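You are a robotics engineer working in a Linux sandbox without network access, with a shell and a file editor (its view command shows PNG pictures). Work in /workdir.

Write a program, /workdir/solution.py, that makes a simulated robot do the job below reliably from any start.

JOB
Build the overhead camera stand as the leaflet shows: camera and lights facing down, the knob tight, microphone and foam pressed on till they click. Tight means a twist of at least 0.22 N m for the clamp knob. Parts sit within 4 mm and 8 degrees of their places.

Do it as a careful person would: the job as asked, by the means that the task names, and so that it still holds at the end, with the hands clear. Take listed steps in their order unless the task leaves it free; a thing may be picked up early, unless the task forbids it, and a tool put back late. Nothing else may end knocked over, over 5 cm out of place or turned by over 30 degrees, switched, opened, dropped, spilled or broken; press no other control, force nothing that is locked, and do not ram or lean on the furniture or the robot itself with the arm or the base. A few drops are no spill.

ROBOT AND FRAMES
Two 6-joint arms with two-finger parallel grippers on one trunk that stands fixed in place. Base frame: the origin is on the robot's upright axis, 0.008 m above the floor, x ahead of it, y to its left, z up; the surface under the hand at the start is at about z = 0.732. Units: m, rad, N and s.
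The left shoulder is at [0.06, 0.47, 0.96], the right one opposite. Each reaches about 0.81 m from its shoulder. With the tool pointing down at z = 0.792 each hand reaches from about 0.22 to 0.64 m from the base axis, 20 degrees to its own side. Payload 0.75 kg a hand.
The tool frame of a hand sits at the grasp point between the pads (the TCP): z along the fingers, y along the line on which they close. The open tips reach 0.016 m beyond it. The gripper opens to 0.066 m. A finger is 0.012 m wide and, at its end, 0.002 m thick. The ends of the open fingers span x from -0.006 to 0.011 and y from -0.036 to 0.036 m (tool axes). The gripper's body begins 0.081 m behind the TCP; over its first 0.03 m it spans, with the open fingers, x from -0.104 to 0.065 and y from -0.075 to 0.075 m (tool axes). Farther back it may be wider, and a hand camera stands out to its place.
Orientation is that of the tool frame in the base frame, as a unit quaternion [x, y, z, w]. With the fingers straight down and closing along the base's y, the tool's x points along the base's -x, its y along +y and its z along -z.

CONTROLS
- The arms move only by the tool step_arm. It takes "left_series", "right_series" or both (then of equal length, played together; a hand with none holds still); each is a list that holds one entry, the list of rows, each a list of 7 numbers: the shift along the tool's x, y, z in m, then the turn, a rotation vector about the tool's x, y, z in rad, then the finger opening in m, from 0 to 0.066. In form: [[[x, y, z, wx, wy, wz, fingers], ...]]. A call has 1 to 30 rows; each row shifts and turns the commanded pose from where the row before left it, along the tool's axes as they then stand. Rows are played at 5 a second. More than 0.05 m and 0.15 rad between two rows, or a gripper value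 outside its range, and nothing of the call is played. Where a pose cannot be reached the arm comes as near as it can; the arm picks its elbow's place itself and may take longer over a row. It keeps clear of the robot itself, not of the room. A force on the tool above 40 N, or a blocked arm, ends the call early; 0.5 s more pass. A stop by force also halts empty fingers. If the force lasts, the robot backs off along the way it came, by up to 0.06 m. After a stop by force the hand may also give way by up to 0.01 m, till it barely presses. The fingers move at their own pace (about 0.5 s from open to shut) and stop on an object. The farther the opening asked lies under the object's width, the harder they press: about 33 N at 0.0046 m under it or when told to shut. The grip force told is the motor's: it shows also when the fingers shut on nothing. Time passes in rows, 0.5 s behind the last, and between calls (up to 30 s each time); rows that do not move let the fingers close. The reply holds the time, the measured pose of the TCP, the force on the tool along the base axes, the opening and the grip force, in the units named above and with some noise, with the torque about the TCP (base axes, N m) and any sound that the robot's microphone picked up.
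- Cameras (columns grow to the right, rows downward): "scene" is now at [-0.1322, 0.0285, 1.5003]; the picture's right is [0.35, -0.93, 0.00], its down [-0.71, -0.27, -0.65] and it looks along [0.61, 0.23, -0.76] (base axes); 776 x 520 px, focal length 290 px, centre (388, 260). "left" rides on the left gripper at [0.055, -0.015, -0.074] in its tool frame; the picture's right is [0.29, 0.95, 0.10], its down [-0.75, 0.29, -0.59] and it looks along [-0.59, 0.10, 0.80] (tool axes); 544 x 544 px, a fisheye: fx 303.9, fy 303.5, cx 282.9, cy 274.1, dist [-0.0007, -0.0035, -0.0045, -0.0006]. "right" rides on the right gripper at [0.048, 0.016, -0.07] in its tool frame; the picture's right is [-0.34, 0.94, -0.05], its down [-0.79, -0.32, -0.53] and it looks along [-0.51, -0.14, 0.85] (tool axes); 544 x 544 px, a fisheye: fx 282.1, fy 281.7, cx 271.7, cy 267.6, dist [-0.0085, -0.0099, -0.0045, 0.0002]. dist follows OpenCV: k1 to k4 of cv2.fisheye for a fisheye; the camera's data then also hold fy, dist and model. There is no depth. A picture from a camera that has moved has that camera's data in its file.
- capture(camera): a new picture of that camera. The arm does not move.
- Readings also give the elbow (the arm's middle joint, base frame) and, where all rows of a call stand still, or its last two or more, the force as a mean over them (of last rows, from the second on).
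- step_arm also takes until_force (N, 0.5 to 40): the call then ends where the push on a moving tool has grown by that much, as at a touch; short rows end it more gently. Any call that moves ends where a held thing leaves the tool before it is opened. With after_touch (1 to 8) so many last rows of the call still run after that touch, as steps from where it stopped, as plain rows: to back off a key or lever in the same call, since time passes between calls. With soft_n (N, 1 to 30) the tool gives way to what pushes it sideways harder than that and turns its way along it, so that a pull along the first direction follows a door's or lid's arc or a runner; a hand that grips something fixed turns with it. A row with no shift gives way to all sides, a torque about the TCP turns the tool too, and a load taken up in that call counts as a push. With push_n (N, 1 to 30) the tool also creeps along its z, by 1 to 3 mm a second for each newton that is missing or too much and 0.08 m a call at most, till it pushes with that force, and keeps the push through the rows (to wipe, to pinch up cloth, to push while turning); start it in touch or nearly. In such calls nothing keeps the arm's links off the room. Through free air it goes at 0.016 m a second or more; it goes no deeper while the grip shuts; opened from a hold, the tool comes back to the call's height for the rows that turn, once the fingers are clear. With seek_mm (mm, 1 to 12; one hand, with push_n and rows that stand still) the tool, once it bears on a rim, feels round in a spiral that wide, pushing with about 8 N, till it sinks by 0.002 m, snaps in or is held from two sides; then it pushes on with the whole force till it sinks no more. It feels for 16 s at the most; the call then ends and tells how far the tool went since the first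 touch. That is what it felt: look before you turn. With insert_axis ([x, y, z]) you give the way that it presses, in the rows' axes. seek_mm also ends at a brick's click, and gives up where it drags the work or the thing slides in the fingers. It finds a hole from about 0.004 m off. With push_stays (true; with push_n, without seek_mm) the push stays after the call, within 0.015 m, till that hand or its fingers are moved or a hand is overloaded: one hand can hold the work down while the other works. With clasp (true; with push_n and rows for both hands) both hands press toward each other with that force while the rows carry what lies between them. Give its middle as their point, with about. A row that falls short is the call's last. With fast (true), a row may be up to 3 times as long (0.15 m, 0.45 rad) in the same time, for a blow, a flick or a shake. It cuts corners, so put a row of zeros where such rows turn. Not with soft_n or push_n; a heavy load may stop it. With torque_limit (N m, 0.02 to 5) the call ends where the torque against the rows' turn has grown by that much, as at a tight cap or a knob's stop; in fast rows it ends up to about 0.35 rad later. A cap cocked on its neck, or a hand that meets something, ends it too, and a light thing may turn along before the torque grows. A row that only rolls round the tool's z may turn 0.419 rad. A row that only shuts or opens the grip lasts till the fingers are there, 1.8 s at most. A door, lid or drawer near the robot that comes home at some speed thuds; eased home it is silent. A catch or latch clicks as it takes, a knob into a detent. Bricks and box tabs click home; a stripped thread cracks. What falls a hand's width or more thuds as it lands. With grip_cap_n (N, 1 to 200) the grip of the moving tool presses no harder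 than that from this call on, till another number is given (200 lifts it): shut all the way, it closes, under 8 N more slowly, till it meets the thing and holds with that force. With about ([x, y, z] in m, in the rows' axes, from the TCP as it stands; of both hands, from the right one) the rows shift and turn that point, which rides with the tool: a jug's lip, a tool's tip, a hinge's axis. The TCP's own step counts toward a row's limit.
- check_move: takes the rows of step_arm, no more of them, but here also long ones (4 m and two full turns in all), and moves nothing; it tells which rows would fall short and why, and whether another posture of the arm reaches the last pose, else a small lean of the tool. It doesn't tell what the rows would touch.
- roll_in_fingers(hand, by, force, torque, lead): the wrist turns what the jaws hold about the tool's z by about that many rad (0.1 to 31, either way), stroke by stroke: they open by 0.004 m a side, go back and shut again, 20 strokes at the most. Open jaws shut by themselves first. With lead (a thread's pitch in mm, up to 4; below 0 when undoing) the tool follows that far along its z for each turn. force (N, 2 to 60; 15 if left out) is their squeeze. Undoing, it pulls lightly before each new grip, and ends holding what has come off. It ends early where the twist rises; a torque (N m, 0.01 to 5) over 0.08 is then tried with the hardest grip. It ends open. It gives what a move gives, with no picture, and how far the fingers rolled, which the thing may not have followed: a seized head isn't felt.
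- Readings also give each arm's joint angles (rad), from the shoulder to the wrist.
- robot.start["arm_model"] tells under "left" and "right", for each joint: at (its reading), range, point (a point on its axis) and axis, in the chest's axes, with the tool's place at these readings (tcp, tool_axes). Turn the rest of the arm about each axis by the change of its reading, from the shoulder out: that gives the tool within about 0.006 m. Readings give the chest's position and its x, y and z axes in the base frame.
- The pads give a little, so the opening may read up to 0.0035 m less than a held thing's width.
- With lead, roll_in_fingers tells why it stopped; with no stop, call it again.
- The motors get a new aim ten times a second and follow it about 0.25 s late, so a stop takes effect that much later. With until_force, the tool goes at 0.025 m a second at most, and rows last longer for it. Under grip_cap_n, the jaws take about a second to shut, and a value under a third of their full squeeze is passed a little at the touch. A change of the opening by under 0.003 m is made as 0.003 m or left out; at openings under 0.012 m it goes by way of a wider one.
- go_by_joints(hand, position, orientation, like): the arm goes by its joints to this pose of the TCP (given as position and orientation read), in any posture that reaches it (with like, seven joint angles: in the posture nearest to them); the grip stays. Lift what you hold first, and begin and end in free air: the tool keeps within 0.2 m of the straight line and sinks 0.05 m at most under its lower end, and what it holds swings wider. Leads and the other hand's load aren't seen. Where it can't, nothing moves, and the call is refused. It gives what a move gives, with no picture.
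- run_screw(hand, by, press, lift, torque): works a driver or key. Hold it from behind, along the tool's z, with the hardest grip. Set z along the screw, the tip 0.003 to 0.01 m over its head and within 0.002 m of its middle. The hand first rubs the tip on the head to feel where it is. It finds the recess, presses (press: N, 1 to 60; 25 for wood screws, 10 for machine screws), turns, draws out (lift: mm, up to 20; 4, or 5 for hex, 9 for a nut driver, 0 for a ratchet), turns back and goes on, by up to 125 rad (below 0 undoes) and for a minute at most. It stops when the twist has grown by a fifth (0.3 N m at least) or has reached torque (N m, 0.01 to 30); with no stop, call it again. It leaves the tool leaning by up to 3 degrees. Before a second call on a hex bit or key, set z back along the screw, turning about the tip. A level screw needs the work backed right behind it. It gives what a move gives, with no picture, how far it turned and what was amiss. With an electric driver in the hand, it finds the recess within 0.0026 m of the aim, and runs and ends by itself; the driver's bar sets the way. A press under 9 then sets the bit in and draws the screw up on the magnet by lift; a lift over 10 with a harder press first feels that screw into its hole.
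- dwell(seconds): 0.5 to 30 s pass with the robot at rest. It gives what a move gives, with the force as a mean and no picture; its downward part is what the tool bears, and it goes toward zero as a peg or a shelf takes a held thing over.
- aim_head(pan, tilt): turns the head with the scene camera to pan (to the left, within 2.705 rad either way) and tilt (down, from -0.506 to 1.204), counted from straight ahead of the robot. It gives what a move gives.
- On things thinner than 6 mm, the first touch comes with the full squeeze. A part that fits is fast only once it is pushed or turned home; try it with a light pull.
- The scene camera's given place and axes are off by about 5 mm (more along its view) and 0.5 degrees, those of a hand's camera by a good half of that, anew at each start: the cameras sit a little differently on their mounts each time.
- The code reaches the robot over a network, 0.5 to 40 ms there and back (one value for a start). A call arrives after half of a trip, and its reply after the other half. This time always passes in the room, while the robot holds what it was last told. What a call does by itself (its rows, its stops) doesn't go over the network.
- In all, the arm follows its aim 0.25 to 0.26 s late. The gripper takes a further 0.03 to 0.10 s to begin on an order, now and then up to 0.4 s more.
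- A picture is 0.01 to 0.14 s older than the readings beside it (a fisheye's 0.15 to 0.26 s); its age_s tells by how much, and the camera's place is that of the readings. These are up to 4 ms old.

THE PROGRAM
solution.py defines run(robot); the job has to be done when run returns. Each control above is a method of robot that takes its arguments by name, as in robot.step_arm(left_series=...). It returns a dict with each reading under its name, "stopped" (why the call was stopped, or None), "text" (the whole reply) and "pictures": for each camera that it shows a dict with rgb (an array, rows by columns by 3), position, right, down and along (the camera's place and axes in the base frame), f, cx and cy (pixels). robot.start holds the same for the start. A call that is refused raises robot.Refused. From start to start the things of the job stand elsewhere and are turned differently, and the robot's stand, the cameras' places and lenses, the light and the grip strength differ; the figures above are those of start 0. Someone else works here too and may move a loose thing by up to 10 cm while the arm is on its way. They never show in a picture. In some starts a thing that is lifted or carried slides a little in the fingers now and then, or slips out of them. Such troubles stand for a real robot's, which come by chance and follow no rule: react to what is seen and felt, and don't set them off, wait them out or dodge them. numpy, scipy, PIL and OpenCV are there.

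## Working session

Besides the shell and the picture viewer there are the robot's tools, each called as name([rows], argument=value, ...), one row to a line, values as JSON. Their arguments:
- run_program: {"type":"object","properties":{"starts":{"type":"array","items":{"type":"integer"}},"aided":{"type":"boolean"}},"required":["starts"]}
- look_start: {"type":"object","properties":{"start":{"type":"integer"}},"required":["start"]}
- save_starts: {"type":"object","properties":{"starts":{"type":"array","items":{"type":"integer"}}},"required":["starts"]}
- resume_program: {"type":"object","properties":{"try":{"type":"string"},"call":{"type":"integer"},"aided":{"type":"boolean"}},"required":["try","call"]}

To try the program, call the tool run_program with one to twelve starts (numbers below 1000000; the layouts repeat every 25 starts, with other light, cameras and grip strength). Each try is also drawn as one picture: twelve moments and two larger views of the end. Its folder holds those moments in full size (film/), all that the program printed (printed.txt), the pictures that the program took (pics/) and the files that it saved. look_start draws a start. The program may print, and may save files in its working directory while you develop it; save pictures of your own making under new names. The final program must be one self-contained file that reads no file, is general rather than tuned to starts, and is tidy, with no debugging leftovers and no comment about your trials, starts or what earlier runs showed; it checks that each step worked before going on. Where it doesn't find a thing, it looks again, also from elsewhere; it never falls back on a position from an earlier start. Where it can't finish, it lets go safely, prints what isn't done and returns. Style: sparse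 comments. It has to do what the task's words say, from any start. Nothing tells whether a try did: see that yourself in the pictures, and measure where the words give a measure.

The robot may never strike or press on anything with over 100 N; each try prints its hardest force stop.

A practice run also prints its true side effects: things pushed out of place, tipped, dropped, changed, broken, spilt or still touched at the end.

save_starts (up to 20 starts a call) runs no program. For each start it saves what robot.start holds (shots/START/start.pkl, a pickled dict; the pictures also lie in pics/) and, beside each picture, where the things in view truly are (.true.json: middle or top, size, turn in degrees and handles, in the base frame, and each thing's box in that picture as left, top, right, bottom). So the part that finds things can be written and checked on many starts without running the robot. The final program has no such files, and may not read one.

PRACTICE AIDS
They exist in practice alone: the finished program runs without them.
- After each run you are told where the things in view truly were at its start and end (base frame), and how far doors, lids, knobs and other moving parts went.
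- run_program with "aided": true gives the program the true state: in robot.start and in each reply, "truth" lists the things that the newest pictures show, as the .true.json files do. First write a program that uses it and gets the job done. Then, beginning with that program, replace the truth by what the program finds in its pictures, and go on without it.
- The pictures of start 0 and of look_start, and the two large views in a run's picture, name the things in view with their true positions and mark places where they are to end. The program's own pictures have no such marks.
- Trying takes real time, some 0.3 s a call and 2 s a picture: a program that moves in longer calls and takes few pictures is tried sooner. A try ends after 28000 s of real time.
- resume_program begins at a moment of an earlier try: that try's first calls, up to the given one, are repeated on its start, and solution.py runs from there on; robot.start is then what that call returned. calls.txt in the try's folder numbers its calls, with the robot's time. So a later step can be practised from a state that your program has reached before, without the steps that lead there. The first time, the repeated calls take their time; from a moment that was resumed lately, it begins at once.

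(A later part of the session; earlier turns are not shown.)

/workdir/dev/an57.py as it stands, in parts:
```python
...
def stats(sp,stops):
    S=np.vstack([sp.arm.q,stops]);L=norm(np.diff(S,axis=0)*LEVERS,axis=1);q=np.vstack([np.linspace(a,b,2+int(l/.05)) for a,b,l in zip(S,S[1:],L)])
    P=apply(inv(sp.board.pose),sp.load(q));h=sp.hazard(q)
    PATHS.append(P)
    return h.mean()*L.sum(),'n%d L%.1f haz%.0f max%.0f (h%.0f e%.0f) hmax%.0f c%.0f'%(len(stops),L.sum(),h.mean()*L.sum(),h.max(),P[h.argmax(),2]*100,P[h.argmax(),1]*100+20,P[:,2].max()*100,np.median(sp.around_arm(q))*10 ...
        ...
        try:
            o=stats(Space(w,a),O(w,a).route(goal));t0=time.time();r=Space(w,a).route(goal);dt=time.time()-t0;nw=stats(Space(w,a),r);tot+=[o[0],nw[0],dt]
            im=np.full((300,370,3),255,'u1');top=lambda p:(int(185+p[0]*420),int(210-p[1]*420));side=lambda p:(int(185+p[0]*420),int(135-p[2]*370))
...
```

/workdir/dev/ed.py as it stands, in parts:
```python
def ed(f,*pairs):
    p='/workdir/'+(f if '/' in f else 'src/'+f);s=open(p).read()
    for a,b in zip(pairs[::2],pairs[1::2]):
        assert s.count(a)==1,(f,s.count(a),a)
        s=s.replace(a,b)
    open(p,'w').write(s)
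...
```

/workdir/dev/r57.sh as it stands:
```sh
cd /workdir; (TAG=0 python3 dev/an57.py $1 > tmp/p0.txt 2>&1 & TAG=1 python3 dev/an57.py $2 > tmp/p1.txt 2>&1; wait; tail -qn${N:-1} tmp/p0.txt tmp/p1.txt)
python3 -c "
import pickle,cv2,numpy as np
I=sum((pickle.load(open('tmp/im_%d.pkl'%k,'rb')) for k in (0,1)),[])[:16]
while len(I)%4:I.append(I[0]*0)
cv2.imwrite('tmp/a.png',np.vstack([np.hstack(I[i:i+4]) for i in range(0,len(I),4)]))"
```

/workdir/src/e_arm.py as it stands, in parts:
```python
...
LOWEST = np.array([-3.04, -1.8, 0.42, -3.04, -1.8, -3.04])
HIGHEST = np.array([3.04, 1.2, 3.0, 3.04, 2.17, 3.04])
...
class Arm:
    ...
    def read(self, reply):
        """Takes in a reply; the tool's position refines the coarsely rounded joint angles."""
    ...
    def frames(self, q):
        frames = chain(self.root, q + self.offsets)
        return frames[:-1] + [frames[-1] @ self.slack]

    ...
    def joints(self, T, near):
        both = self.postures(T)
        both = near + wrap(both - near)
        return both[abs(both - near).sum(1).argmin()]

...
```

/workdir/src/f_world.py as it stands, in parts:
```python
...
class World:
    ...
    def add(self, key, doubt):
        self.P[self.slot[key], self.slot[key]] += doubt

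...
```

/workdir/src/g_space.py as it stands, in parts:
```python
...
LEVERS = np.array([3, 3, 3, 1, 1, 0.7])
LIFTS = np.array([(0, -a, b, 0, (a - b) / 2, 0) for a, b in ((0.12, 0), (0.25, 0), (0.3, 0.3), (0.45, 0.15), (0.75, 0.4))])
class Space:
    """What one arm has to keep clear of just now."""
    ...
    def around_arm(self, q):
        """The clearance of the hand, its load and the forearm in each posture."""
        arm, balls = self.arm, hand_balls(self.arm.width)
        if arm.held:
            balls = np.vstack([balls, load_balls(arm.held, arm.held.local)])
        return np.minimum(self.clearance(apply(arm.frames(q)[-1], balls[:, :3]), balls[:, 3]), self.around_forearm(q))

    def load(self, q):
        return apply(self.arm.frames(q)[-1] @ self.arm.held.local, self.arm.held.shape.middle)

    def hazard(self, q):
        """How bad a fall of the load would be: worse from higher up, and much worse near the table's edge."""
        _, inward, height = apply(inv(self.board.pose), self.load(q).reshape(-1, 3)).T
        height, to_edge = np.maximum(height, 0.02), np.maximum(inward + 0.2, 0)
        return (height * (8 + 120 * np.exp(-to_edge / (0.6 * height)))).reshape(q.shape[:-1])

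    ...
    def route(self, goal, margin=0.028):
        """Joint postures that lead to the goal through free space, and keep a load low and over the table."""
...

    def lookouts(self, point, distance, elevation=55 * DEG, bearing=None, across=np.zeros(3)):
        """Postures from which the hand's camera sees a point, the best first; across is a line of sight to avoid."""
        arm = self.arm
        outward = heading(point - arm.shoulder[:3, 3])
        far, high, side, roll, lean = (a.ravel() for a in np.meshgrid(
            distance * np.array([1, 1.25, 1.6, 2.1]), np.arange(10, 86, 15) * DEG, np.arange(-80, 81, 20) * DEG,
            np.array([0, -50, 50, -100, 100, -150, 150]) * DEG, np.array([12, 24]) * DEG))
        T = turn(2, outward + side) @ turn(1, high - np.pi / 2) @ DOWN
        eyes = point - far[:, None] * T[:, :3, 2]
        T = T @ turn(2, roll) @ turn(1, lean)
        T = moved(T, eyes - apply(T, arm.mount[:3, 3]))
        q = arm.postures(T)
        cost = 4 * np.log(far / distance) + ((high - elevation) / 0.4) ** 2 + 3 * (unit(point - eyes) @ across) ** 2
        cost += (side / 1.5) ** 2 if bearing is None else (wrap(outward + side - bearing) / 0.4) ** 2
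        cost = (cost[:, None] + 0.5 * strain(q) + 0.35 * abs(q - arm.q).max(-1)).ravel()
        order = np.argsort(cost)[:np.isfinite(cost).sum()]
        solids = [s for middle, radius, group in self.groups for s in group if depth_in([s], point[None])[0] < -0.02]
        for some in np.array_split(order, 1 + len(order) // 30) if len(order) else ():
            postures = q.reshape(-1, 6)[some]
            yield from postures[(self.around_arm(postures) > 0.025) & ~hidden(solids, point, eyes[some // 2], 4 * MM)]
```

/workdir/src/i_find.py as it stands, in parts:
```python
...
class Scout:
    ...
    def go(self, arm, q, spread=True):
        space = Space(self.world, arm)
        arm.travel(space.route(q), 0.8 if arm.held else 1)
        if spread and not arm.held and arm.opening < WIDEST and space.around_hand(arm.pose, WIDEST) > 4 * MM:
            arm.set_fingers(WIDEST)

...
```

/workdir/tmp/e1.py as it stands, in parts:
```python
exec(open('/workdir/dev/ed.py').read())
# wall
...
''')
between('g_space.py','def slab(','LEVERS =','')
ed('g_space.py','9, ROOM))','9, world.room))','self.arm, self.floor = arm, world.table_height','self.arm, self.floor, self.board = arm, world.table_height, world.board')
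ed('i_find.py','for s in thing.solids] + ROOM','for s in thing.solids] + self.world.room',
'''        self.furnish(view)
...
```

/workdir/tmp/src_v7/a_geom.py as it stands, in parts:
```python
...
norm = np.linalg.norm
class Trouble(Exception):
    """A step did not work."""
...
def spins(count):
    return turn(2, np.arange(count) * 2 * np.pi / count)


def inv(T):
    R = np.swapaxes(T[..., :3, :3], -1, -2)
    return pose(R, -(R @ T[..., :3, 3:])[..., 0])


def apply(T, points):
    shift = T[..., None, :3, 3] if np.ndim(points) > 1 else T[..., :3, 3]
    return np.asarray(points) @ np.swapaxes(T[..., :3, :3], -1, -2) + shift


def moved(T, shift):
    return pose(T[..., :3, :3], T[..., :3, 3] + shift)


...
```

View /workdir/tmp/a.png

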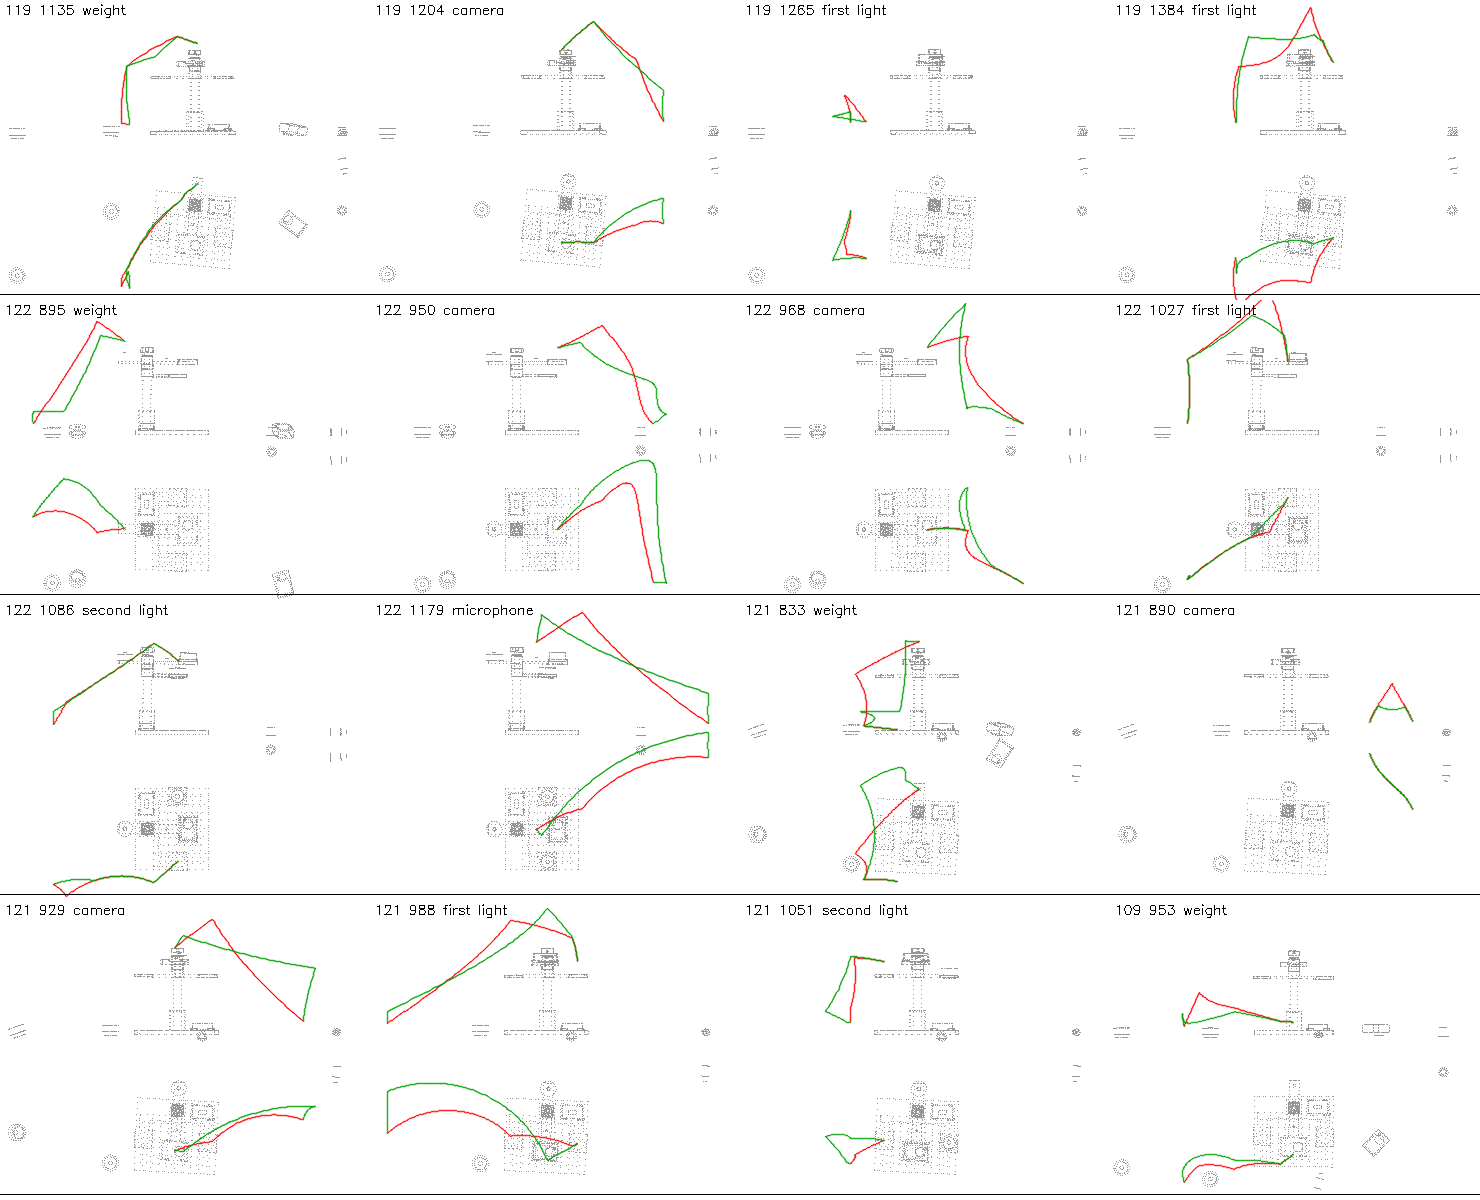

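```bash
cd /workdir && cp src/g_space.py tmp/g_space_a.py && cat > tmp/e2.py <<'E'
exec(open('/workdir/dev/ed.py').read())
between('g_space.py','    def load(self','    def lookouts(','')
s=open('/workdir/src/g_space.py').read()
s+='''

class Route:
    """Joint postures that lead an arm to a goal through free space."""

    def __init__(self, space, goal):
        self.space, self.arm, self.ends = space, space.arm, np.array([space.arm.q, goal])
        self.room_at_ends = space.around_arm(self.ends)
        for self.margin in (0.028, 0.011, 0.0045):
            self.stops = self.shortest()
            if self.stops is not None:
                return self.ease() if self.arm.held else None
        raise Trouble(f"no free way for the {self.arm.name} arm")

    def free(self, q):
        """Which of the postures keep the margin; near the ends less will do."""
        least = np.minimum(0.65 * self.room_at_ends, self.room_at_ends - 4e-5 / self.margin)
        away = np.maximum(norm((q[:, None] - self.ends) * LEVERS, axis=2) - 0.25, 0)
        return self.space.around_arm(q) > np.minimum((least + 1.5 * self.margin * away).min(1), self.margin)

    def open_between(self, a, b):
        return self.free(np.linspace(a, b, 2 + int(norm((b - a) * LEVERS) / 0.08))).all()

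    def waypoints(self):
        arm = self.arm
        for q in self.ends:
            T = arm.frames(q)[-1]
            backed = [arm.joints(moved(T, up * Z - back * T[:3, 2]), q)
                      for back, up in ((0.04, 0), (0.09, 0), (0.15, 0), (0, 0.04), (0, 0.1), (0.05, 0.05),
                                       (0.08, 0.08 * T[2, 2]), (0.16, 0.12 * T[2, 2]))]
            yield from backed + [p + lift for p in (q, backed[1]) for lift in LIFTS]
            for far, up in ((0.04, 0.002), (0.08, 0.01), (0.12, 0.04), (0.12, 0.15)) if self.margin < 0.02 else ():
                yield from (arm.joints(moved(T, far * side + up * Z), q) for side in spins(12)[:, :3, 0])
        for between in np.linspace(*self.ends, 5)[1:-1]:
            yield from [*between + LIFTS, np.r_[arm.home[:3], between[3:]]]

    def shortest(self):
        stops = np.clip(list(self.waypoints()), LOWEST + 0.05, HIGHEST - 0.05)
        stops = np.vstack([self.ends, stops[self.free(stops)]])
        lengths = norm((stops[:, None] - stops) * LEVERS, axis=2)
        queue, reached = [(0, 0, [0])], set()
        while queue:
            _, gone, way = heapq.heappop(queue)
            if way[-1] in reached or len(way) > 1 and not self.open_between(*stops[way[-2:]]):
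                continue
            if way[-1] == 1:
                return stops[way]
            reached.add(way[-1])
            for i, length in enumerate(gone + 0.3 + lengths[way[-1]]):
                heapq.heappush(queue, (length + lengths[i, 1], length, way + [i]))
        return None

    def risk(self, ways):
        """The ways' lengths, weighted by the harm of a fall: worse from higher up and near the table's edge."""
        held, legs = self.arm.held, np.diff(ways, axis=1)
        T = self.arm.frames(ways[:, :-1] + np.linspace(0.125, 0.875, 4).reshape(4, 1, 1, 1) * legs)[-1]
        place = apply(inv(self.space.board.pose) @ T @ held.local, held.shape.middle)
        to_edge, height = np.maximum(place[..., 1] + 0.2, 0), np.maximum(place[..., 2], 0.07)
        harm = height * (8 + 120 * np.exp(-to_edge / (0.6 * height)))
        return (norm(legs * LEVERS, axis=2) * (0.5 + harm.mean(0))).sum(1)

    def ease(self):
        """Bends the way so that the load travels low and well over the table."""
        chance, way = np.random.default_rng(0), self.stops
        counts = 1 + (norm(np.diff(way, axis=0) * LEVERS, axis=1) / 0.9).astype(int)
        way = np.vstack([np.linspace(a, b, n, endpoint=False) for a, b, n in zip(way, way[1:], counts)] + [way[-1]])
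        for spread, i in itertools.product(np.geomspace(0.4, 0.1, 8), range(1, len(way) - 1)):
            options = np.tile(way[i - 1:i + 2], (100, 1, 1))
            options[1:, 1] += spread * (chance.normal(size=(99, 6)) / LEVERS * chance.random((99, 1))
                                        + chance.random((99, 2)) @ (way[[i - 1, i + 1]] - way[i]))
            risks = self.risk(options)
            risks[((options[:, 1] < LOWEST + 0.04) | (options[:, 1] > HIGHEST - 0.04)).any(1)] = np.inf
            better = options[np.argsort(risks)[:(risks < risks[0]).sum() + 1]]
            for a, b, c in better[self.free(better[:, 1])][[0, 1, 3, 6, 10][:1]].tolist() and better[self.free(better[:, 1])][:12:2]:
                if self.open_between(a, b) and self.open_between(b, c):
                    way[i] = b
                    break
        self.stops = way
'''
s=s.replace("better[self.free(better[:, 1])][[0, 1, 3, 6, 10][:1]].tolist() and ","")
open('/workdir/src/g_space.py','w').write(s)
ed('i_find.py','space.route(q)','Route(space, q).stops[1:]')
ed('dev/an57.py','r=Space(w,a).route(goal)','r=Route(Space(w,a),goal).stops[1:]',"sp.load(q));h=sp.hazard(q)","apply(sp.arm.frames(q)[-1]@sp.arm.held.local,sp.arm.held.shape.middle));H=np.maximum(P[:,2],.02);h=H*(8+120*np.exp(-np.maximum(P[:,1]+.2,0)/(.6*H)))")
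E
python3 tmp/e2.py; ONLY="light|weight|camera|micro" bash dev/r57.sh "032_start119 032_start122" "032_start121 032_start109"
```

```text
[551.   189.52  25.77]
[411.04 163.21  58.85]
```

View /workdir/tmp/a.png

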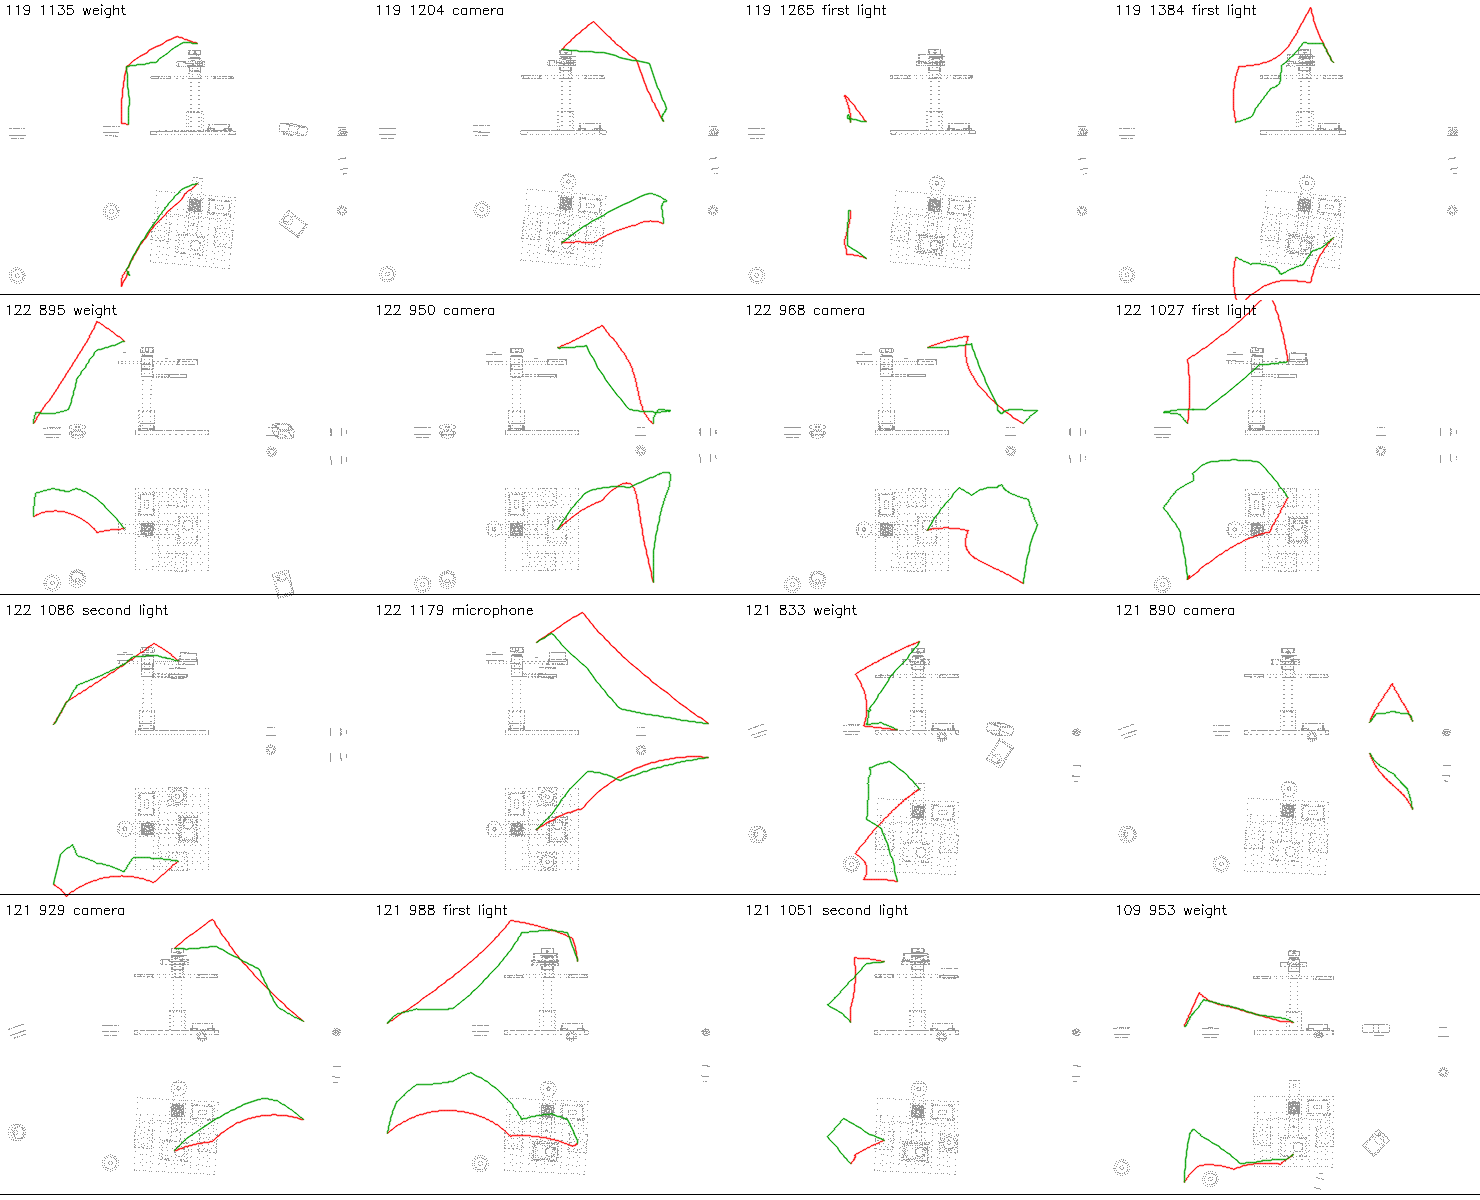

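```bash
cd /workdir && wc -l src/*.py && cat src/a_geom.py src/b_shape.py src/c_parts.py
```

```text
   120 src/a_geom.py
   142 src/b_shape.py
   243 src/c_parts.py
   190 src/d_view.py
   221 src/e_arm.py
   257 src/f_world.py
   167 src/g_space.py
   146 src/h_plan.py
   311 src/i_find.py
   537 src/j_build.py
  2334 total
"""Builds the overhead camera stand.

The parts are found by colour and located by fitting their edges in the hand cameras' pictures. One Kalman
filter holds their poses together with the arms' joint offsets, the camera mounts and the kit's size.
Each part is then picked (and regripped if need be), sighted over its seat, lowered by feel and checked.
"""
import contextlib
import functools
import heapq
import itertools

import cv2
import numpy as np
from scipy.spatial import ConvexHull
from scipy.spatial.transform import Rotation

MM = 0.001
DEG = np.pi / 180
X, Y, Z = np.eye(3)
norm = np.linalg.norm


class Trouble(Exception):
    """A step did not work."""


# ---------------------------------------------------------------- geometry

def unit(v):
    v = np.asarray(v, float)
    return v / np.maximum(norm(v, axis=-1, keepdims=True), 1e-12)


def rot(vector):
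    return cv2.Rodrigues(np.asarray(vector, float))[0]


def rotvec(R):
    return Rotation.from_matrix(R).as_rotvec()


def pose(R=np.eye(3), p=np.zeros(3)):
    T = np.zeros(np.broadcast_shapes(np.shape(R)[:-2], np.shape(p)[:-1]) + (4, 4))
    T[..., :3, :3], T[..., :3, 3], T[..., 3, 3] = R, p, 1
    return T


def turn(axis, angles):
    """Poses turned about a coordinate axis (0, 1 or 2)."""
    i, j = (axis + 1) % 3, (axis + 2) % 3
    T = np.tile(np.eye(4), np.shape(angles) + (1, 1))
    T[..., i, i] = T[..., j, j] = np.cos(angles)
    T[..., j, i] = np.sin(angles)
    T[..., i, j] = -T[..., j, i]
    return T


def spins(count):
    return turn(2, np.arange(count) * 2 * np.pi / count)


def inv(T):
    R = np.swapaxes(T[..., :3, :3], -1, -2)
    return pose(R, -(R @ T[..., :3, 3:])[..., 0])


def apply(T, points):
    shift = T[..., None, :3, 3] if np.ndim(points) > 1 else T[..., :3, 3]
    return np.asarray(points) @ np.swapaxes(T[..., :3, :3], -1, -2) + shift


def moved(T, shift):
    return pose(T[..., :3, :3], T[..., :3, 3] + shift)


def turned(T, R, pivot):
    return pose(R, pivot - R @ pivot) @ T


def step(d):
    """The pose of a shift and a rotation vector."""
    return pose(rot(d[3:]), d[:3])


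def gap(A, B):
    """The step from A to B in the axes of A."""
    D = inv(A) @ B
    return np.r_[D[:3, 3], rotvec(D[:3, :3])]


def skew(v):
    return np.array([[0, -v[2], v[1]], [v[2], 0, -v[0]], [-v[1], v[0], 0]])


def adjoint(T):
    A = np.zeros((6, 6))
    A[:3, :3] = A[3:, 3:] = T[:3, :3]
    A[:3, 3:] = skew(T[:3, 3]) @ T[:3, :3]
    return A


def swing(a, b):
    """The shortest rotation from direction a to direction b."""
    return rot(unit(np.cross(a, b) + 1e-11 * X) * angle(a, b))


def angle(a, b):
    return np.arctan2(norm(np.cross(a, b), axis=-1), np.sum(np.multiply(a, b), -1))


def heading(v):
    return np.arctan2(v[..., 1], v[..., 0])


def ramp(value, zero, one):
    return np.clip((value - zero) / (one - zero), 0, 1)


def wrap(a, period=2 * np.pi):
    return (a + period / 2) % period - period / 2


# ---------------------------------------------------------------- shapes

class Shape:
    """A part as convex solids, sampled edges and coloured spots. Built in mm, kept in m."""

    def __init__(self, scale, pitch=2.0):
        self.k, self.pitch, self.fillet = scale * MM, pitch, 0
        self.edges = np.zeros((0, 14))      # point, tangent, two face normals, drawn (1) or sunk (-1), fillet
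        self.spots = np.zeros((0, 7))       # point, normal, colour
        self.solids, self.corners, self.cones = [], [], []

    def _edge(self, points, tangents, n1, n2, line=False):
        rows = np.zeros((len(points), 14))
        rows[:, :3], rows[:, 3:6], rows[:, 6:9], rows[:, 9:12] = points * self.k, tangents, n1, n2
        rows[:, 12:] = line, self.fillet * self.k
        self.edges = np.vstack([self.edges, rows])

    def segment(self, a, b, n1=Z, n2=Z, line=False):
        a, b = np.array(a, float), np.array(b, float)
        length = norm(b - a)
        n = int(np.ceil(2 * (length / self.pitch) ** 0.7))
        end = min(0.3, (1.5 + 0.6 * self.fillet) / length)
        self._edge(a + np.linspace(end, 1 - end, n)[:, None] * (b - a), unit(b - a), n1, n2, line)

    def circle(self, x, y, r, z, face=1, wall=0):
        n = int(np.ceil(4 * (np.pi * r / self.pitch) ** 0.7)) + 4
        a = np.arange(n) * 2 * np.pi / n
        out = np.c_[np.cos(a), np.sin(a), 0 * a]
        self._edge([x, y, z] + r * out, np.cross(Z, out), face * Z, wall * out if wall else face * Z)

    def outline(self, x0, x1, y0, y1, z, face=1, sunk=False):
        ring = [(x0, y0, z), (x1, y0, z), (x1, y1, z), (x0, y1, z)]
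        for a, b in zip(ring, np.roll(ring, -1, 0)):
            self.segment(a, b, face * Z, face * Z, -sunk)

    def solid(self, corners):
        corners = np.array(corners, float) * self.k
        self.corners.append(corners)
        self.solids.append(np.unique(ConvexHull(corners).equations.round(7), axis=0))

    def prism(self, ring, z0, z1, foot=True):
        ring = np.c_[ring, np.zeros(len(ring))]
        after = np.roll(ring, -1, 0)
        walls = unit(np.cross(after - ring, Z))
        for a, b, wall, before in zip(ring, after, walls, np.roll(walls, 1, 0)):
            self.segment(a + z1 * Z, b + z1 * Z, Z, wall)
            if foot:
                self.segment(a + z0 * Z, b + z0 * Z, -Z, wall)
            self.segment(a + z0 * Z, a + z1 * Z, before, wall)
        self.solid(np.vstack([ring + z0 * Z, ring + z1 * Z]))

    def box(self, x0, x1, y0, y1, z0, z1, foot=True):
        (x0, x1), (y0, y1) = sorted((x0, x1)), sorted((y0, y1))
        self.prism([(x0, y0), (x1, y0), (x1, y1), (x0, y1)], z0, z1, foot)

    def tray(self, x, y, half_x, half_y, z0, z1, wall=2.8):
        for k in (-1, 1):
            self.box(x + k * half_x, x + k * (half_x - wall), y - half_y, y + half_y, z0, z1, foot=False)
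            for j in (-1, 1):
                self.box(x + k * (half_x - wall), x + k * 0.46 * half_x, y + j * half_y, y + j * (half_y - wall),
                         z0, z1, foot=False)

    def round(self, r, z0, z1, x=0, y=0, top=None, rims=(-1, 1)):
        top = top or r
        for face in rims:
            self.circle(x, y, *((top, z1) if face > 0 else (r, z0)), face, 1)
        self.cones.append(np.array([x, y, r, top, z0, z1]) * self.k)
        self.solid([(x + s * np.cos(a), y + s * np.sin(a), z)
                    for a in np.arange(12) * np.pi / 6 for s, z in ((r, z0), (top, z1))])

    def paint(self, colour, points, normals=Z):
        rows = np.zeros((len(points), 7))
        rows[:, :3], rows[:, 3:6], rows[:, 6] = np.array(points) * self.k, normals, COLOURS.index(colour)
        self.spots = np.vstack([self.spots, rows])

    def paint_ring(self, colour, r, z, face=1, x=0, y=0, n=10):
        a = (np.arange(n) + 0.5) * 2 * np.pi / n
        out = np.c_[np.cos(a), np.sin(a), 0 * a]
        self.paint(colour, [x, y, z] + r * out, face * Z if face else out)

    def finish(self, prune=True):
        """Drops the edges that lie inside the part or on a joint between its solids."""
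        e, keep = self.edges, np.ones(len(self.edges), bool)
        n1, n2 = e[:, 6:9], e[:, 9:12]
        for probe in (0.6 * n1 - 0.2 * n2, 0.6 * n2 - 0.2 * n1):
            keep &= depth_in(self.solids, e[:, :3] + probe * MM) < 0
        self.edges = e[keep | (e[:, 12] < 0) | (not prune)]
        self.points = np.vstack(self.corners)
        self.middle = (self.points.min(0) + self.points.max(0)) / 2
        self.radius = norm(self.points - self.middle, axis=1).max()
        return self

    def seen_from(self, eye):
        """The edge samples that show from a point given in the part's frame; only creases keep their fillet."""
        rows = [self.edges]
        for x, y, r0, r1, z0, z1 in self.cones:
            d = norm(eye[:2] - [x, y])
            r = r0 + (r1 - r0) * (eye[2] - z0) / (z1 - z0)
            if d < 1.15 * abs(r) or d < 0.3 * abs(eye[2] - z0):
                continue
            u = np.linspace(0.15, 0.85, max(2, int((z1 - z0) / self.k / self.pitch)))[:, None]
            for side in (-1, 1):
                out = rot(Z * (heading(eye - [x, y, 0]) + side * np.arccos(r / d)))[:, 0]
                a, b = [x, y, z0] + r0 * out, [x, y, z1] + r1 * out
                rows.append(np.c_[a + u * (b - a), np.tile(np.r_[unit(b - a), out, out, 0, 0], (len(u), 1))])
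        e = np.vstack(rows)
        ray, n1, n2 = unit(eye - e[:, :3]), e[:, 6:9], e[:, 9:12]
        f1, f2, flat = ((a * b).sum(1, keepdims=True) for a, b in ((ray, n1), (ray, n2), (n1, n2)))
        shows = (np.maximum(f1, f2)[:, 0] > 0.12) | (np.arange(len(e)) >= len(self.edges))
        shows[shows] = ~hidden(self.solids, eye, (e[:, :3] + 1.5 * MM * n1 * (e[:, 12:13] < 0))[shows], -0.25 * MM)
        crest = unit(np.where(f1 * f2 < 0, n1 * abs(f2) + n2 * abs(f1), n1 + n2))
        e[:, :3] += e[:, 13:] * (crest - (n1 + n2) / (1 + flat))
        e[:, 13:] *= f1 * f2 > 0
        return e[shows]


def stack(solids):
    return np.vstack(solids), np.cumsum([0] + [len(s) for s in solids[:-1]])


def placed(solids, T):
    back = inv(T)
    return [s @ back for s in solids]


def depth_in(solids, points):
    """How deep each point lies in the nearest solid; negative outside."""
    planes, starts = stack(solids)
    return -np.maximum.reduceat(points @ planes[:, :3].T + planes[:, 3], starts, 1).min(1)


def hidden(solids, eye, points, margin):
    if not solids or not len(points):
        return np.zeros(len(points), bool)
    planes, starts = stack(solids)
    slope = ((points - eye) @ planes[:, :3].T).astype(np.float32) + 1e-12
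    t = (margin - planes[:, :3] @ eye - planes[:, 3]).astype(np.float32) / slope
    enter = np.maximum.reduceat(np.where(slope < 0, t, 0), starts, 1)
    leave = np.minimum.reduceat(np.where(slope > 0, t, 1), starts, 1)
    return (np.maximum(enter, 0) < np.minimum(leave, 1)).any(1)


# ---------------------------------------------------------------- the kit
# Sizes in mm. Each part's z is up as built, its y points to the stand's rear and its origin is at its foot.

COLOURS = ("dark", "pale", "red", "orange", "yellow", "green", "blue", "steel")


def draw_board(m):
    m.box(-400, 400, -160, 160, -8, 0, foot=False)
    ribs = [(x, y, 20, 3) for x in (-350, -190) for y in (36, 82)] + [(x, 108, 4, 12) for x in (-330, -210)]
    for x, y, a, b in ribs + [(180, 63, 18, 3), (180, -110, 30, 3), (279, -103, 6, 15), (325, -103, 2, 15)]:
        m.box(x - a, x + a, y - b, y + b, 0.7, 8)
    m.round(8, 0, 7, -235, -30, rims=())


def draw_leaflet(m):
    face = unit([0, -270, 130])
    corners = [(-213, 0, 0), (213, 0, 0), (213, 130, 270), (-213, 130, 270)]
    for a, b in zip(corners, np.roll(corners, -1, 0)):
        m.segment(a, b, face, face)
    m.solid(corners + [(-213, 196, 0), (213, 196, 0)])
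    m.paint("pale", [(x, 130 * u, 270 * u) for x in (-195, -100, 0, 100, 195) for u in (0.06, 0.3, 0.6, 0.85)], face)


def draw_base(m):
    m.outline(-10.1, 10.1, -10.1, 10.1, 66.1, sunk=True)
    for x in range(-80, 81, 20):
        m.segment((x, -144, 12), (x, -20, 12), line=True)
    for y in range(-132, -31, 20):
        m.segment((-92, y, 12), (92, y, 12), line=True)
    m.fillet = 1
    m.box(-99.85, 99.85, -151.8, 27.8, 2.1, 12)
    m.box(-18.8, 18.8, -18.8, 18.8, 12, 67.7, foot=False)
    m.tray(62, 0, 28.6, 19.6, 12, 18.7)
    m.paint("dark", [(x, y, 12) for x in (-90, -50, 50, 90) for y in (-142, -82, -42, 23)])


def draw_post(m):
    m.box(-10, 10, -10, 10, 0, 150.3)
    m.box(-6, 6, -6, 6, 150.3, 207, foot=False)
    m.round(3.75, 207, 222.7, rims=(1,))
    for side in spins(4)[:, :3, 0]:
        m.paint("steel", [(10 if z < 150 else 6) * side + z * Z for z in range(8, 205, 16)], side)


def draw_hub(m, height, colour):
    m.box(-13.95, 13.95, -13.95, 13.95, 0.3, height - 0.3)
    for z, face in ((0.3, -1), (height - 0.3, 1)):
        m.outline(-6.15, 6.15, -6.15, 6.15, z, face)
        m.paint_ring(colour, 11, z, face, n=8)
    for side in spins(4)[:, :3, 0]:
        m.paint(colour, [14 * side + k * np.cross(side, Z) + height / 2 * Z for k in (-8, 8)], side)


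def draw_yoke(m):
    draw_hub(m, 22, "red")
    m.box(-92, 92, -28, -13.95, 0.3, 7.4)
    for k in (-1, 1):
        m.box(68 * k, 92 * k, -53, -28, 0.3, 7.4)
        m.box(58 * k, 102 * k, -97, -53, 0.3, 7.4)
        for z, face in ((0.3, -1), (7.4, 1)):
            m.circle(80 * k, -75, 15.45, z, face)
            m.paint("red", [(x * k, y, z) for x, y in ((25, -21), (55, -21), (80, -21), (80, -45), (64, -91),
                                                      (96, -91), (64, -59), (96, -59))], face * Z)


def draw_boom(m):
    draw_hub(m, 22, "blue")
    m.box(-12, 12, 13.95, 69.7, 0.3, 7.6)
    m.box(-12, 12, -76.2, -13.95, 0.3, 7.6)
    m.box(-32.8, 32.8, -123.8, -76.2, 0.3, 7)
    m.round(3.6, 7.6, 31.3, y=56, rims=(1,))
    m.round(3.2, 7.6, 17, y=-48, rims=(1,))
    m.tray(0, -100, 32.8, 23.8, 7, 13.6)
    for z, face in ((0.3, -1), (7.6, 1)):
        m.circle(12, -100, 12.45, min(z, 7), face)
        m.paint("blue", [(x, y, z) for x in (-8, 8) for y in (64, 30, -30, -65)]
                + [(-22, -88, z), (-22, -112, z), (-8, -100, z), (24, -116, z), (24, -84, z)], face * Z)


def draw_spacer(m):
    draw_hub(m, 14, "dark")


def draw_ring(m, radius, height, bore, colour):
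    m.round(radius, 0, height)
    m.paint_ring(colour, radius, height / 2, 0)
    for z, face in ((0, -1), (height, 1)):
        m.circle(0, 0, bore, z, face)
        m.paint_ring(colour, 0.7 * radius, z, face)


def draw_washer(m):
    draw_ring(m, 12, 3, 4.3, "steel")


def draw_weight(m):
    draw_ring(m, 18.9, 17.9, 4.5, "yellow")


def draw_knob(m):
    m.prism(17 * spins(6)[:, :2, 0], 8, 20)
    m.round(9, 0, 8, rims=(-1,))
    m.circle(0, 0, 4.15, 20)
    m.paint_ring("dark", 10, 20)
    m.paint_ring("dark", 12, 8, -1)
    m.paint_ring("dark", 14.8, 14, 0, n=6)


def draw_puck(m):
    m.round(20, 9.7, 27.8, rims=(-1,))
    m.circle(0, 0, 15.2, 9.7, -1)
    m.circle(0, 0, 5.1, 28.2)
    m.fillet = 1.5
    m.round(15.05, 0, 9.7, rims=(-1,))
    m.fillet = 2.7
    m.circle(0, 0, 20, 27.8, wall=1)
    m.paint_ring("dark", 13, 27.8)
    m.paint_ring("dark", 20, 18, 0)
    m.paint_ring("yellow", 2, 28, n=4)
    m.paint_ring("pale", 14.8, 4, 0)
    m.paint_ring("pale", 8, 0, -1)


def draw_battery(m):
    m.outline(-10.1, 10.1, -4.65, 4.65, 18.2)
    m.fillet = 2.1
    m.box(-25, 25, -16, 16, 0, 18)
    for colour, z, face in (("pale", 18.2, 1), ("green", 0, -1)):
        m.paint(colour, [(x, y, z) for x in np.linspace(-7, 7, 6) for y in (-2, 0, 2)], face * Z)
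    for k in (-1, 1):
        m.paint("green", [(x, y, 9 + 9 * k) for x in (-18, 0, 18) for y in (-11, 11)], k * Z)
        m.paint("green", [(x, 16 * k, 9) for x in (-18, 0, 18)], k * Y)
        m.paint("green", [(25 * k, y, 9) for y in (-9, 9)], k * X)


def draw_camera(m):
    m.round(11.7, 0, 7, x=12, rims=(-1,))
    m.outline(-25, 16.2, -16.1, 16.1, 30.9)
    m.circle(22.35, 8.9, 3.15, 30.9)
    m.fillet = 2.1
    m.box(-29, 29, -20, 20, 7, 30.5)
    m.paint("dark", [(x, y, 31) for x in (-21, -5, 10) for y in (-10, 10)])
    m.paint("pale", [(22, y, 30.5) for y in (-14, -8, -2)])
    m.paint_ring("red", 0.5, 31, x=22.35, y=8.9, n=2)
    for k in (-1, 1):
        m.paint("pale", [(x, 20 * k, 20) for x in (-18, 0, 18)], k * Y)
        m.paint("pale", [(29 * k, y, 20) for y in (-10, 10)], k * X)
        m.paint("pale", [(x, 10 * k, 7) for x in (-22, -10)], -Z)


def draw_microphone(m):
    m.round(9, 0, 26)
    m.round(5.9, 26, 37, rims=(-1,))
    m.round(5.9, 37, 39, top=4, rims=(1,))
    m.circle(0, 0, 3.6, 0, -1)
    for colour, radius, z in (("pale", 9, 6), ("pale", 9, 19), ("dark", 5.9, 30), ("dark", 5.9, 35)):
        m.paint_ring(colour, radius, z, 0)
    m.paint_ring("dark", 2, 39, n=3)


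def draw_foam(m):
    m.round(12, 18.5, 23.6, top=9.2, rims=(1,))
    m.circle(0, 0, 6.25, 0, -1)
    m.fillet = 0.8
    m.round(12, 0, 18.5, rims=(-1,))
    for radius, z, face in ((12, 5, 0), (12, 15, 0), (5, 23.6, 1), (9, 0, -1)):
        m.paint_ring("orange", radius, z, face)


def finger_shape(opening):
    m = Shape(1, 1.5)
    for k in (-1, 1):
        a, b, c, d, e, f, g, h, *root = (np.array([x, k * (y + opening / MM / 2), z]) for x, y, z in (
            (-1.5, -0.1, 16), (8.6, -0.1, 16), (-17.6, 4.3, -30), (17.2, 4.8, -30), (8.6, 1.45, 16), (17.2, 22.7, -30),
            (-1.5, 1.45, 16), (-17.6, 22.7, -30), (-24, 2, -54), (-24, 24, -54), (22, 2, -42), (22, 25, -42),
            (30, 0, -53), (30, 24, -53), (24, 0, -80), (24, 24, -80)))
        flank = unit(np.cross(Y, b - d))
        m.segment(a, c, -k * Y, -X)
        m.segment(b, d, -k * Y, flank)
        m.segment(e, f, flank, k * unit(np.cross(e - f, X)))
        m.segment(a, b, -k * Y, Z)
        m.solid([a, b, c, d, e, f, g, h])
        m.solid([c, d, f, h] + root[:4])
        m.solid(root)
    return m.finish(prune=False)


class Kind:
    """What a part looks like, where it goes and how it may be held.

    seat: the part that carries it and its place there; rise: how far above that it first meets its seat,
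    of which lead is a loose fit; drop: how far above its seat it has to be let go; clicks: it is a push fit;
    sides: turns about z that leave it the same (0: round); flips: it fits either way up;
    floors: how many of its solids are too flat to hide anything; soft: it squashes in the grip;
    grips: middle, closing axis and width of each pinch, with how far the fingertips reach past the middle.
    """

    def __init__(self, draw, colours, seat=None, rise=0, sides=1, grips=(), flips=False, pitch=1.5,
                 lead=0, drop=0, clicks=False, floors=0, soft=False):
        self.draw, self.seat, self.sides, self.grips, self.pitch = draw, seat, sides, grips, pitch
        self.heights, self.clicks, self.floors = np.array([rise, rise - lead, drop]) * MM, clicks, floors
        self.colours = [COLOURS.index(colour) for colour in colours.split()]
        self.keyed, self.soft = sides in (1, 2, 4), soft
        self.twins = spins(sides or 24)
        if flips:
            self.twins = np.concatenate([self.twins, self.twins @ turn(0, np.pi)])


HUB_GRIPS = [((0, -1, 12), X, 28, 7), ((0, 0, 16), Y, 28, 4), ((0, 0, 17), X, 28, 2)]
PUCK_GRIPS = [((0, 0, 19), Y, 40, 4), ((0, 0, 22), Y, 40, 2)]
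KIT = {
    "board": Kind(draw_board, "", pitch=5, floors=12),
    "leaflet": Kind(draw_leaflet, "pale", pitch=7),
    "base": Kind(draw_base, "dark", pitch=3, floors=1),
    "post": Kind(draw_post, "pale", ("base", 0, 0, 12), 55.5, 4,
                 [((0, 0, z), Y, 20, b) for z, b in ((100, 6), (125, 6), (78, 5), (110, 2), (140, 2), (50, 2), (25, 2))],
                 pitch=2.5),
    "yoke": Kind(draw_yoke, "red", ("post", 0, 0, 150.2), 72.8, 1,
                 HUB_GRIPS + [((x, -21, 4), Y, 14, 2) for x in (-40, 40)], pitch=3, lead=16),
    "spacer": Kind(draw_spacer, "dark", ("post", 0, 0, 172.3), 50.7, 4, [((0, 0, 7), Y, 28, 2), ((0, 0, 11), Y, 28, 1)],
                   flips=True, lead=16),
    "boom": Kind(draw_boom, "blue", ("post", 0, 0, 186.4), 36.6, 1,
                 HUB_GRIPS + [((0, y, 4), X, 24, 2) for y in (-30, -62)], pitch=2.5, lead=16),
    "washer": Kind(draw_washer, "pale", ("post", 0, 0, 208.4), 14.6, 0, [((0, 0, 1.5), Y, 24, b) for b in (2.5, 0.9)],
                   flips=True, drop=4),
    "knob": Kind(draw_knob, "dark", ("post", 0, 0, 211.4), 11.6, 6,
                 [((0, 0, z), axis, 33.5, b) for z, b in ((14, 5), (16, 2)) for axis in (Y, X)]),
    "battery": Kind(draw_battery, "green", ("base", 62, 0, 13.8), 5.2, 2,
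                    [((0, 0, 11), Y, 32, 2), ((0, 0, 12), X, 50, 2)] + [((x, 0, 13), Y, 32, 2) for x in (-16, 16)]
                    + [((0, y, 13), X, 50, 2) for y in (-10, 10)]),
    "first light": Kind(draw_puck, "dark", ("yoke", 80, -75, -2.2), 9.5, 0, PUCK_GRIPS),
    "second light": Kind(draw_puck, "dark", ("yoke", -80, -75, -2.2), 9.5, 0, PUCK_GRIPS),
    "weight": Kind(draw_weight, "yellow", ("boom", 0, 56, 8), 24, 0, [((0, 0, 9), Y, 38, 3), ((0, 0, 13), Y, 38, 2)],
                   flips=True),
    "camera": Kind(draw_camera, "pale dark", ("boom", 0, -100, 1), 6.8, 1,
                   [((0, 0, 22), Y, 40, 4), ((0, 0, 23), X, 58, 4)] + [((x, 0, 24), Y, 40, 3) for x in (-15, 15)]),
    "microphone": Kind(draw_microphone, "pale dark", ("boom", 0, -48, 8), 10, 0,
                       [((0, 0, z), Y, 18, b) for z, b in ((16, 4), (20, 2), (8, 2))], clicks=True),
    "foam": Kind(draw_foam, "orange", ("microphone", 0, 0, 26.7), 12.3, 0, [((0, 0, 12), Y, 24, 5), ((0, 0, 15), Y, 24, 2)],
                 clicks=True, soft=True),
}
```

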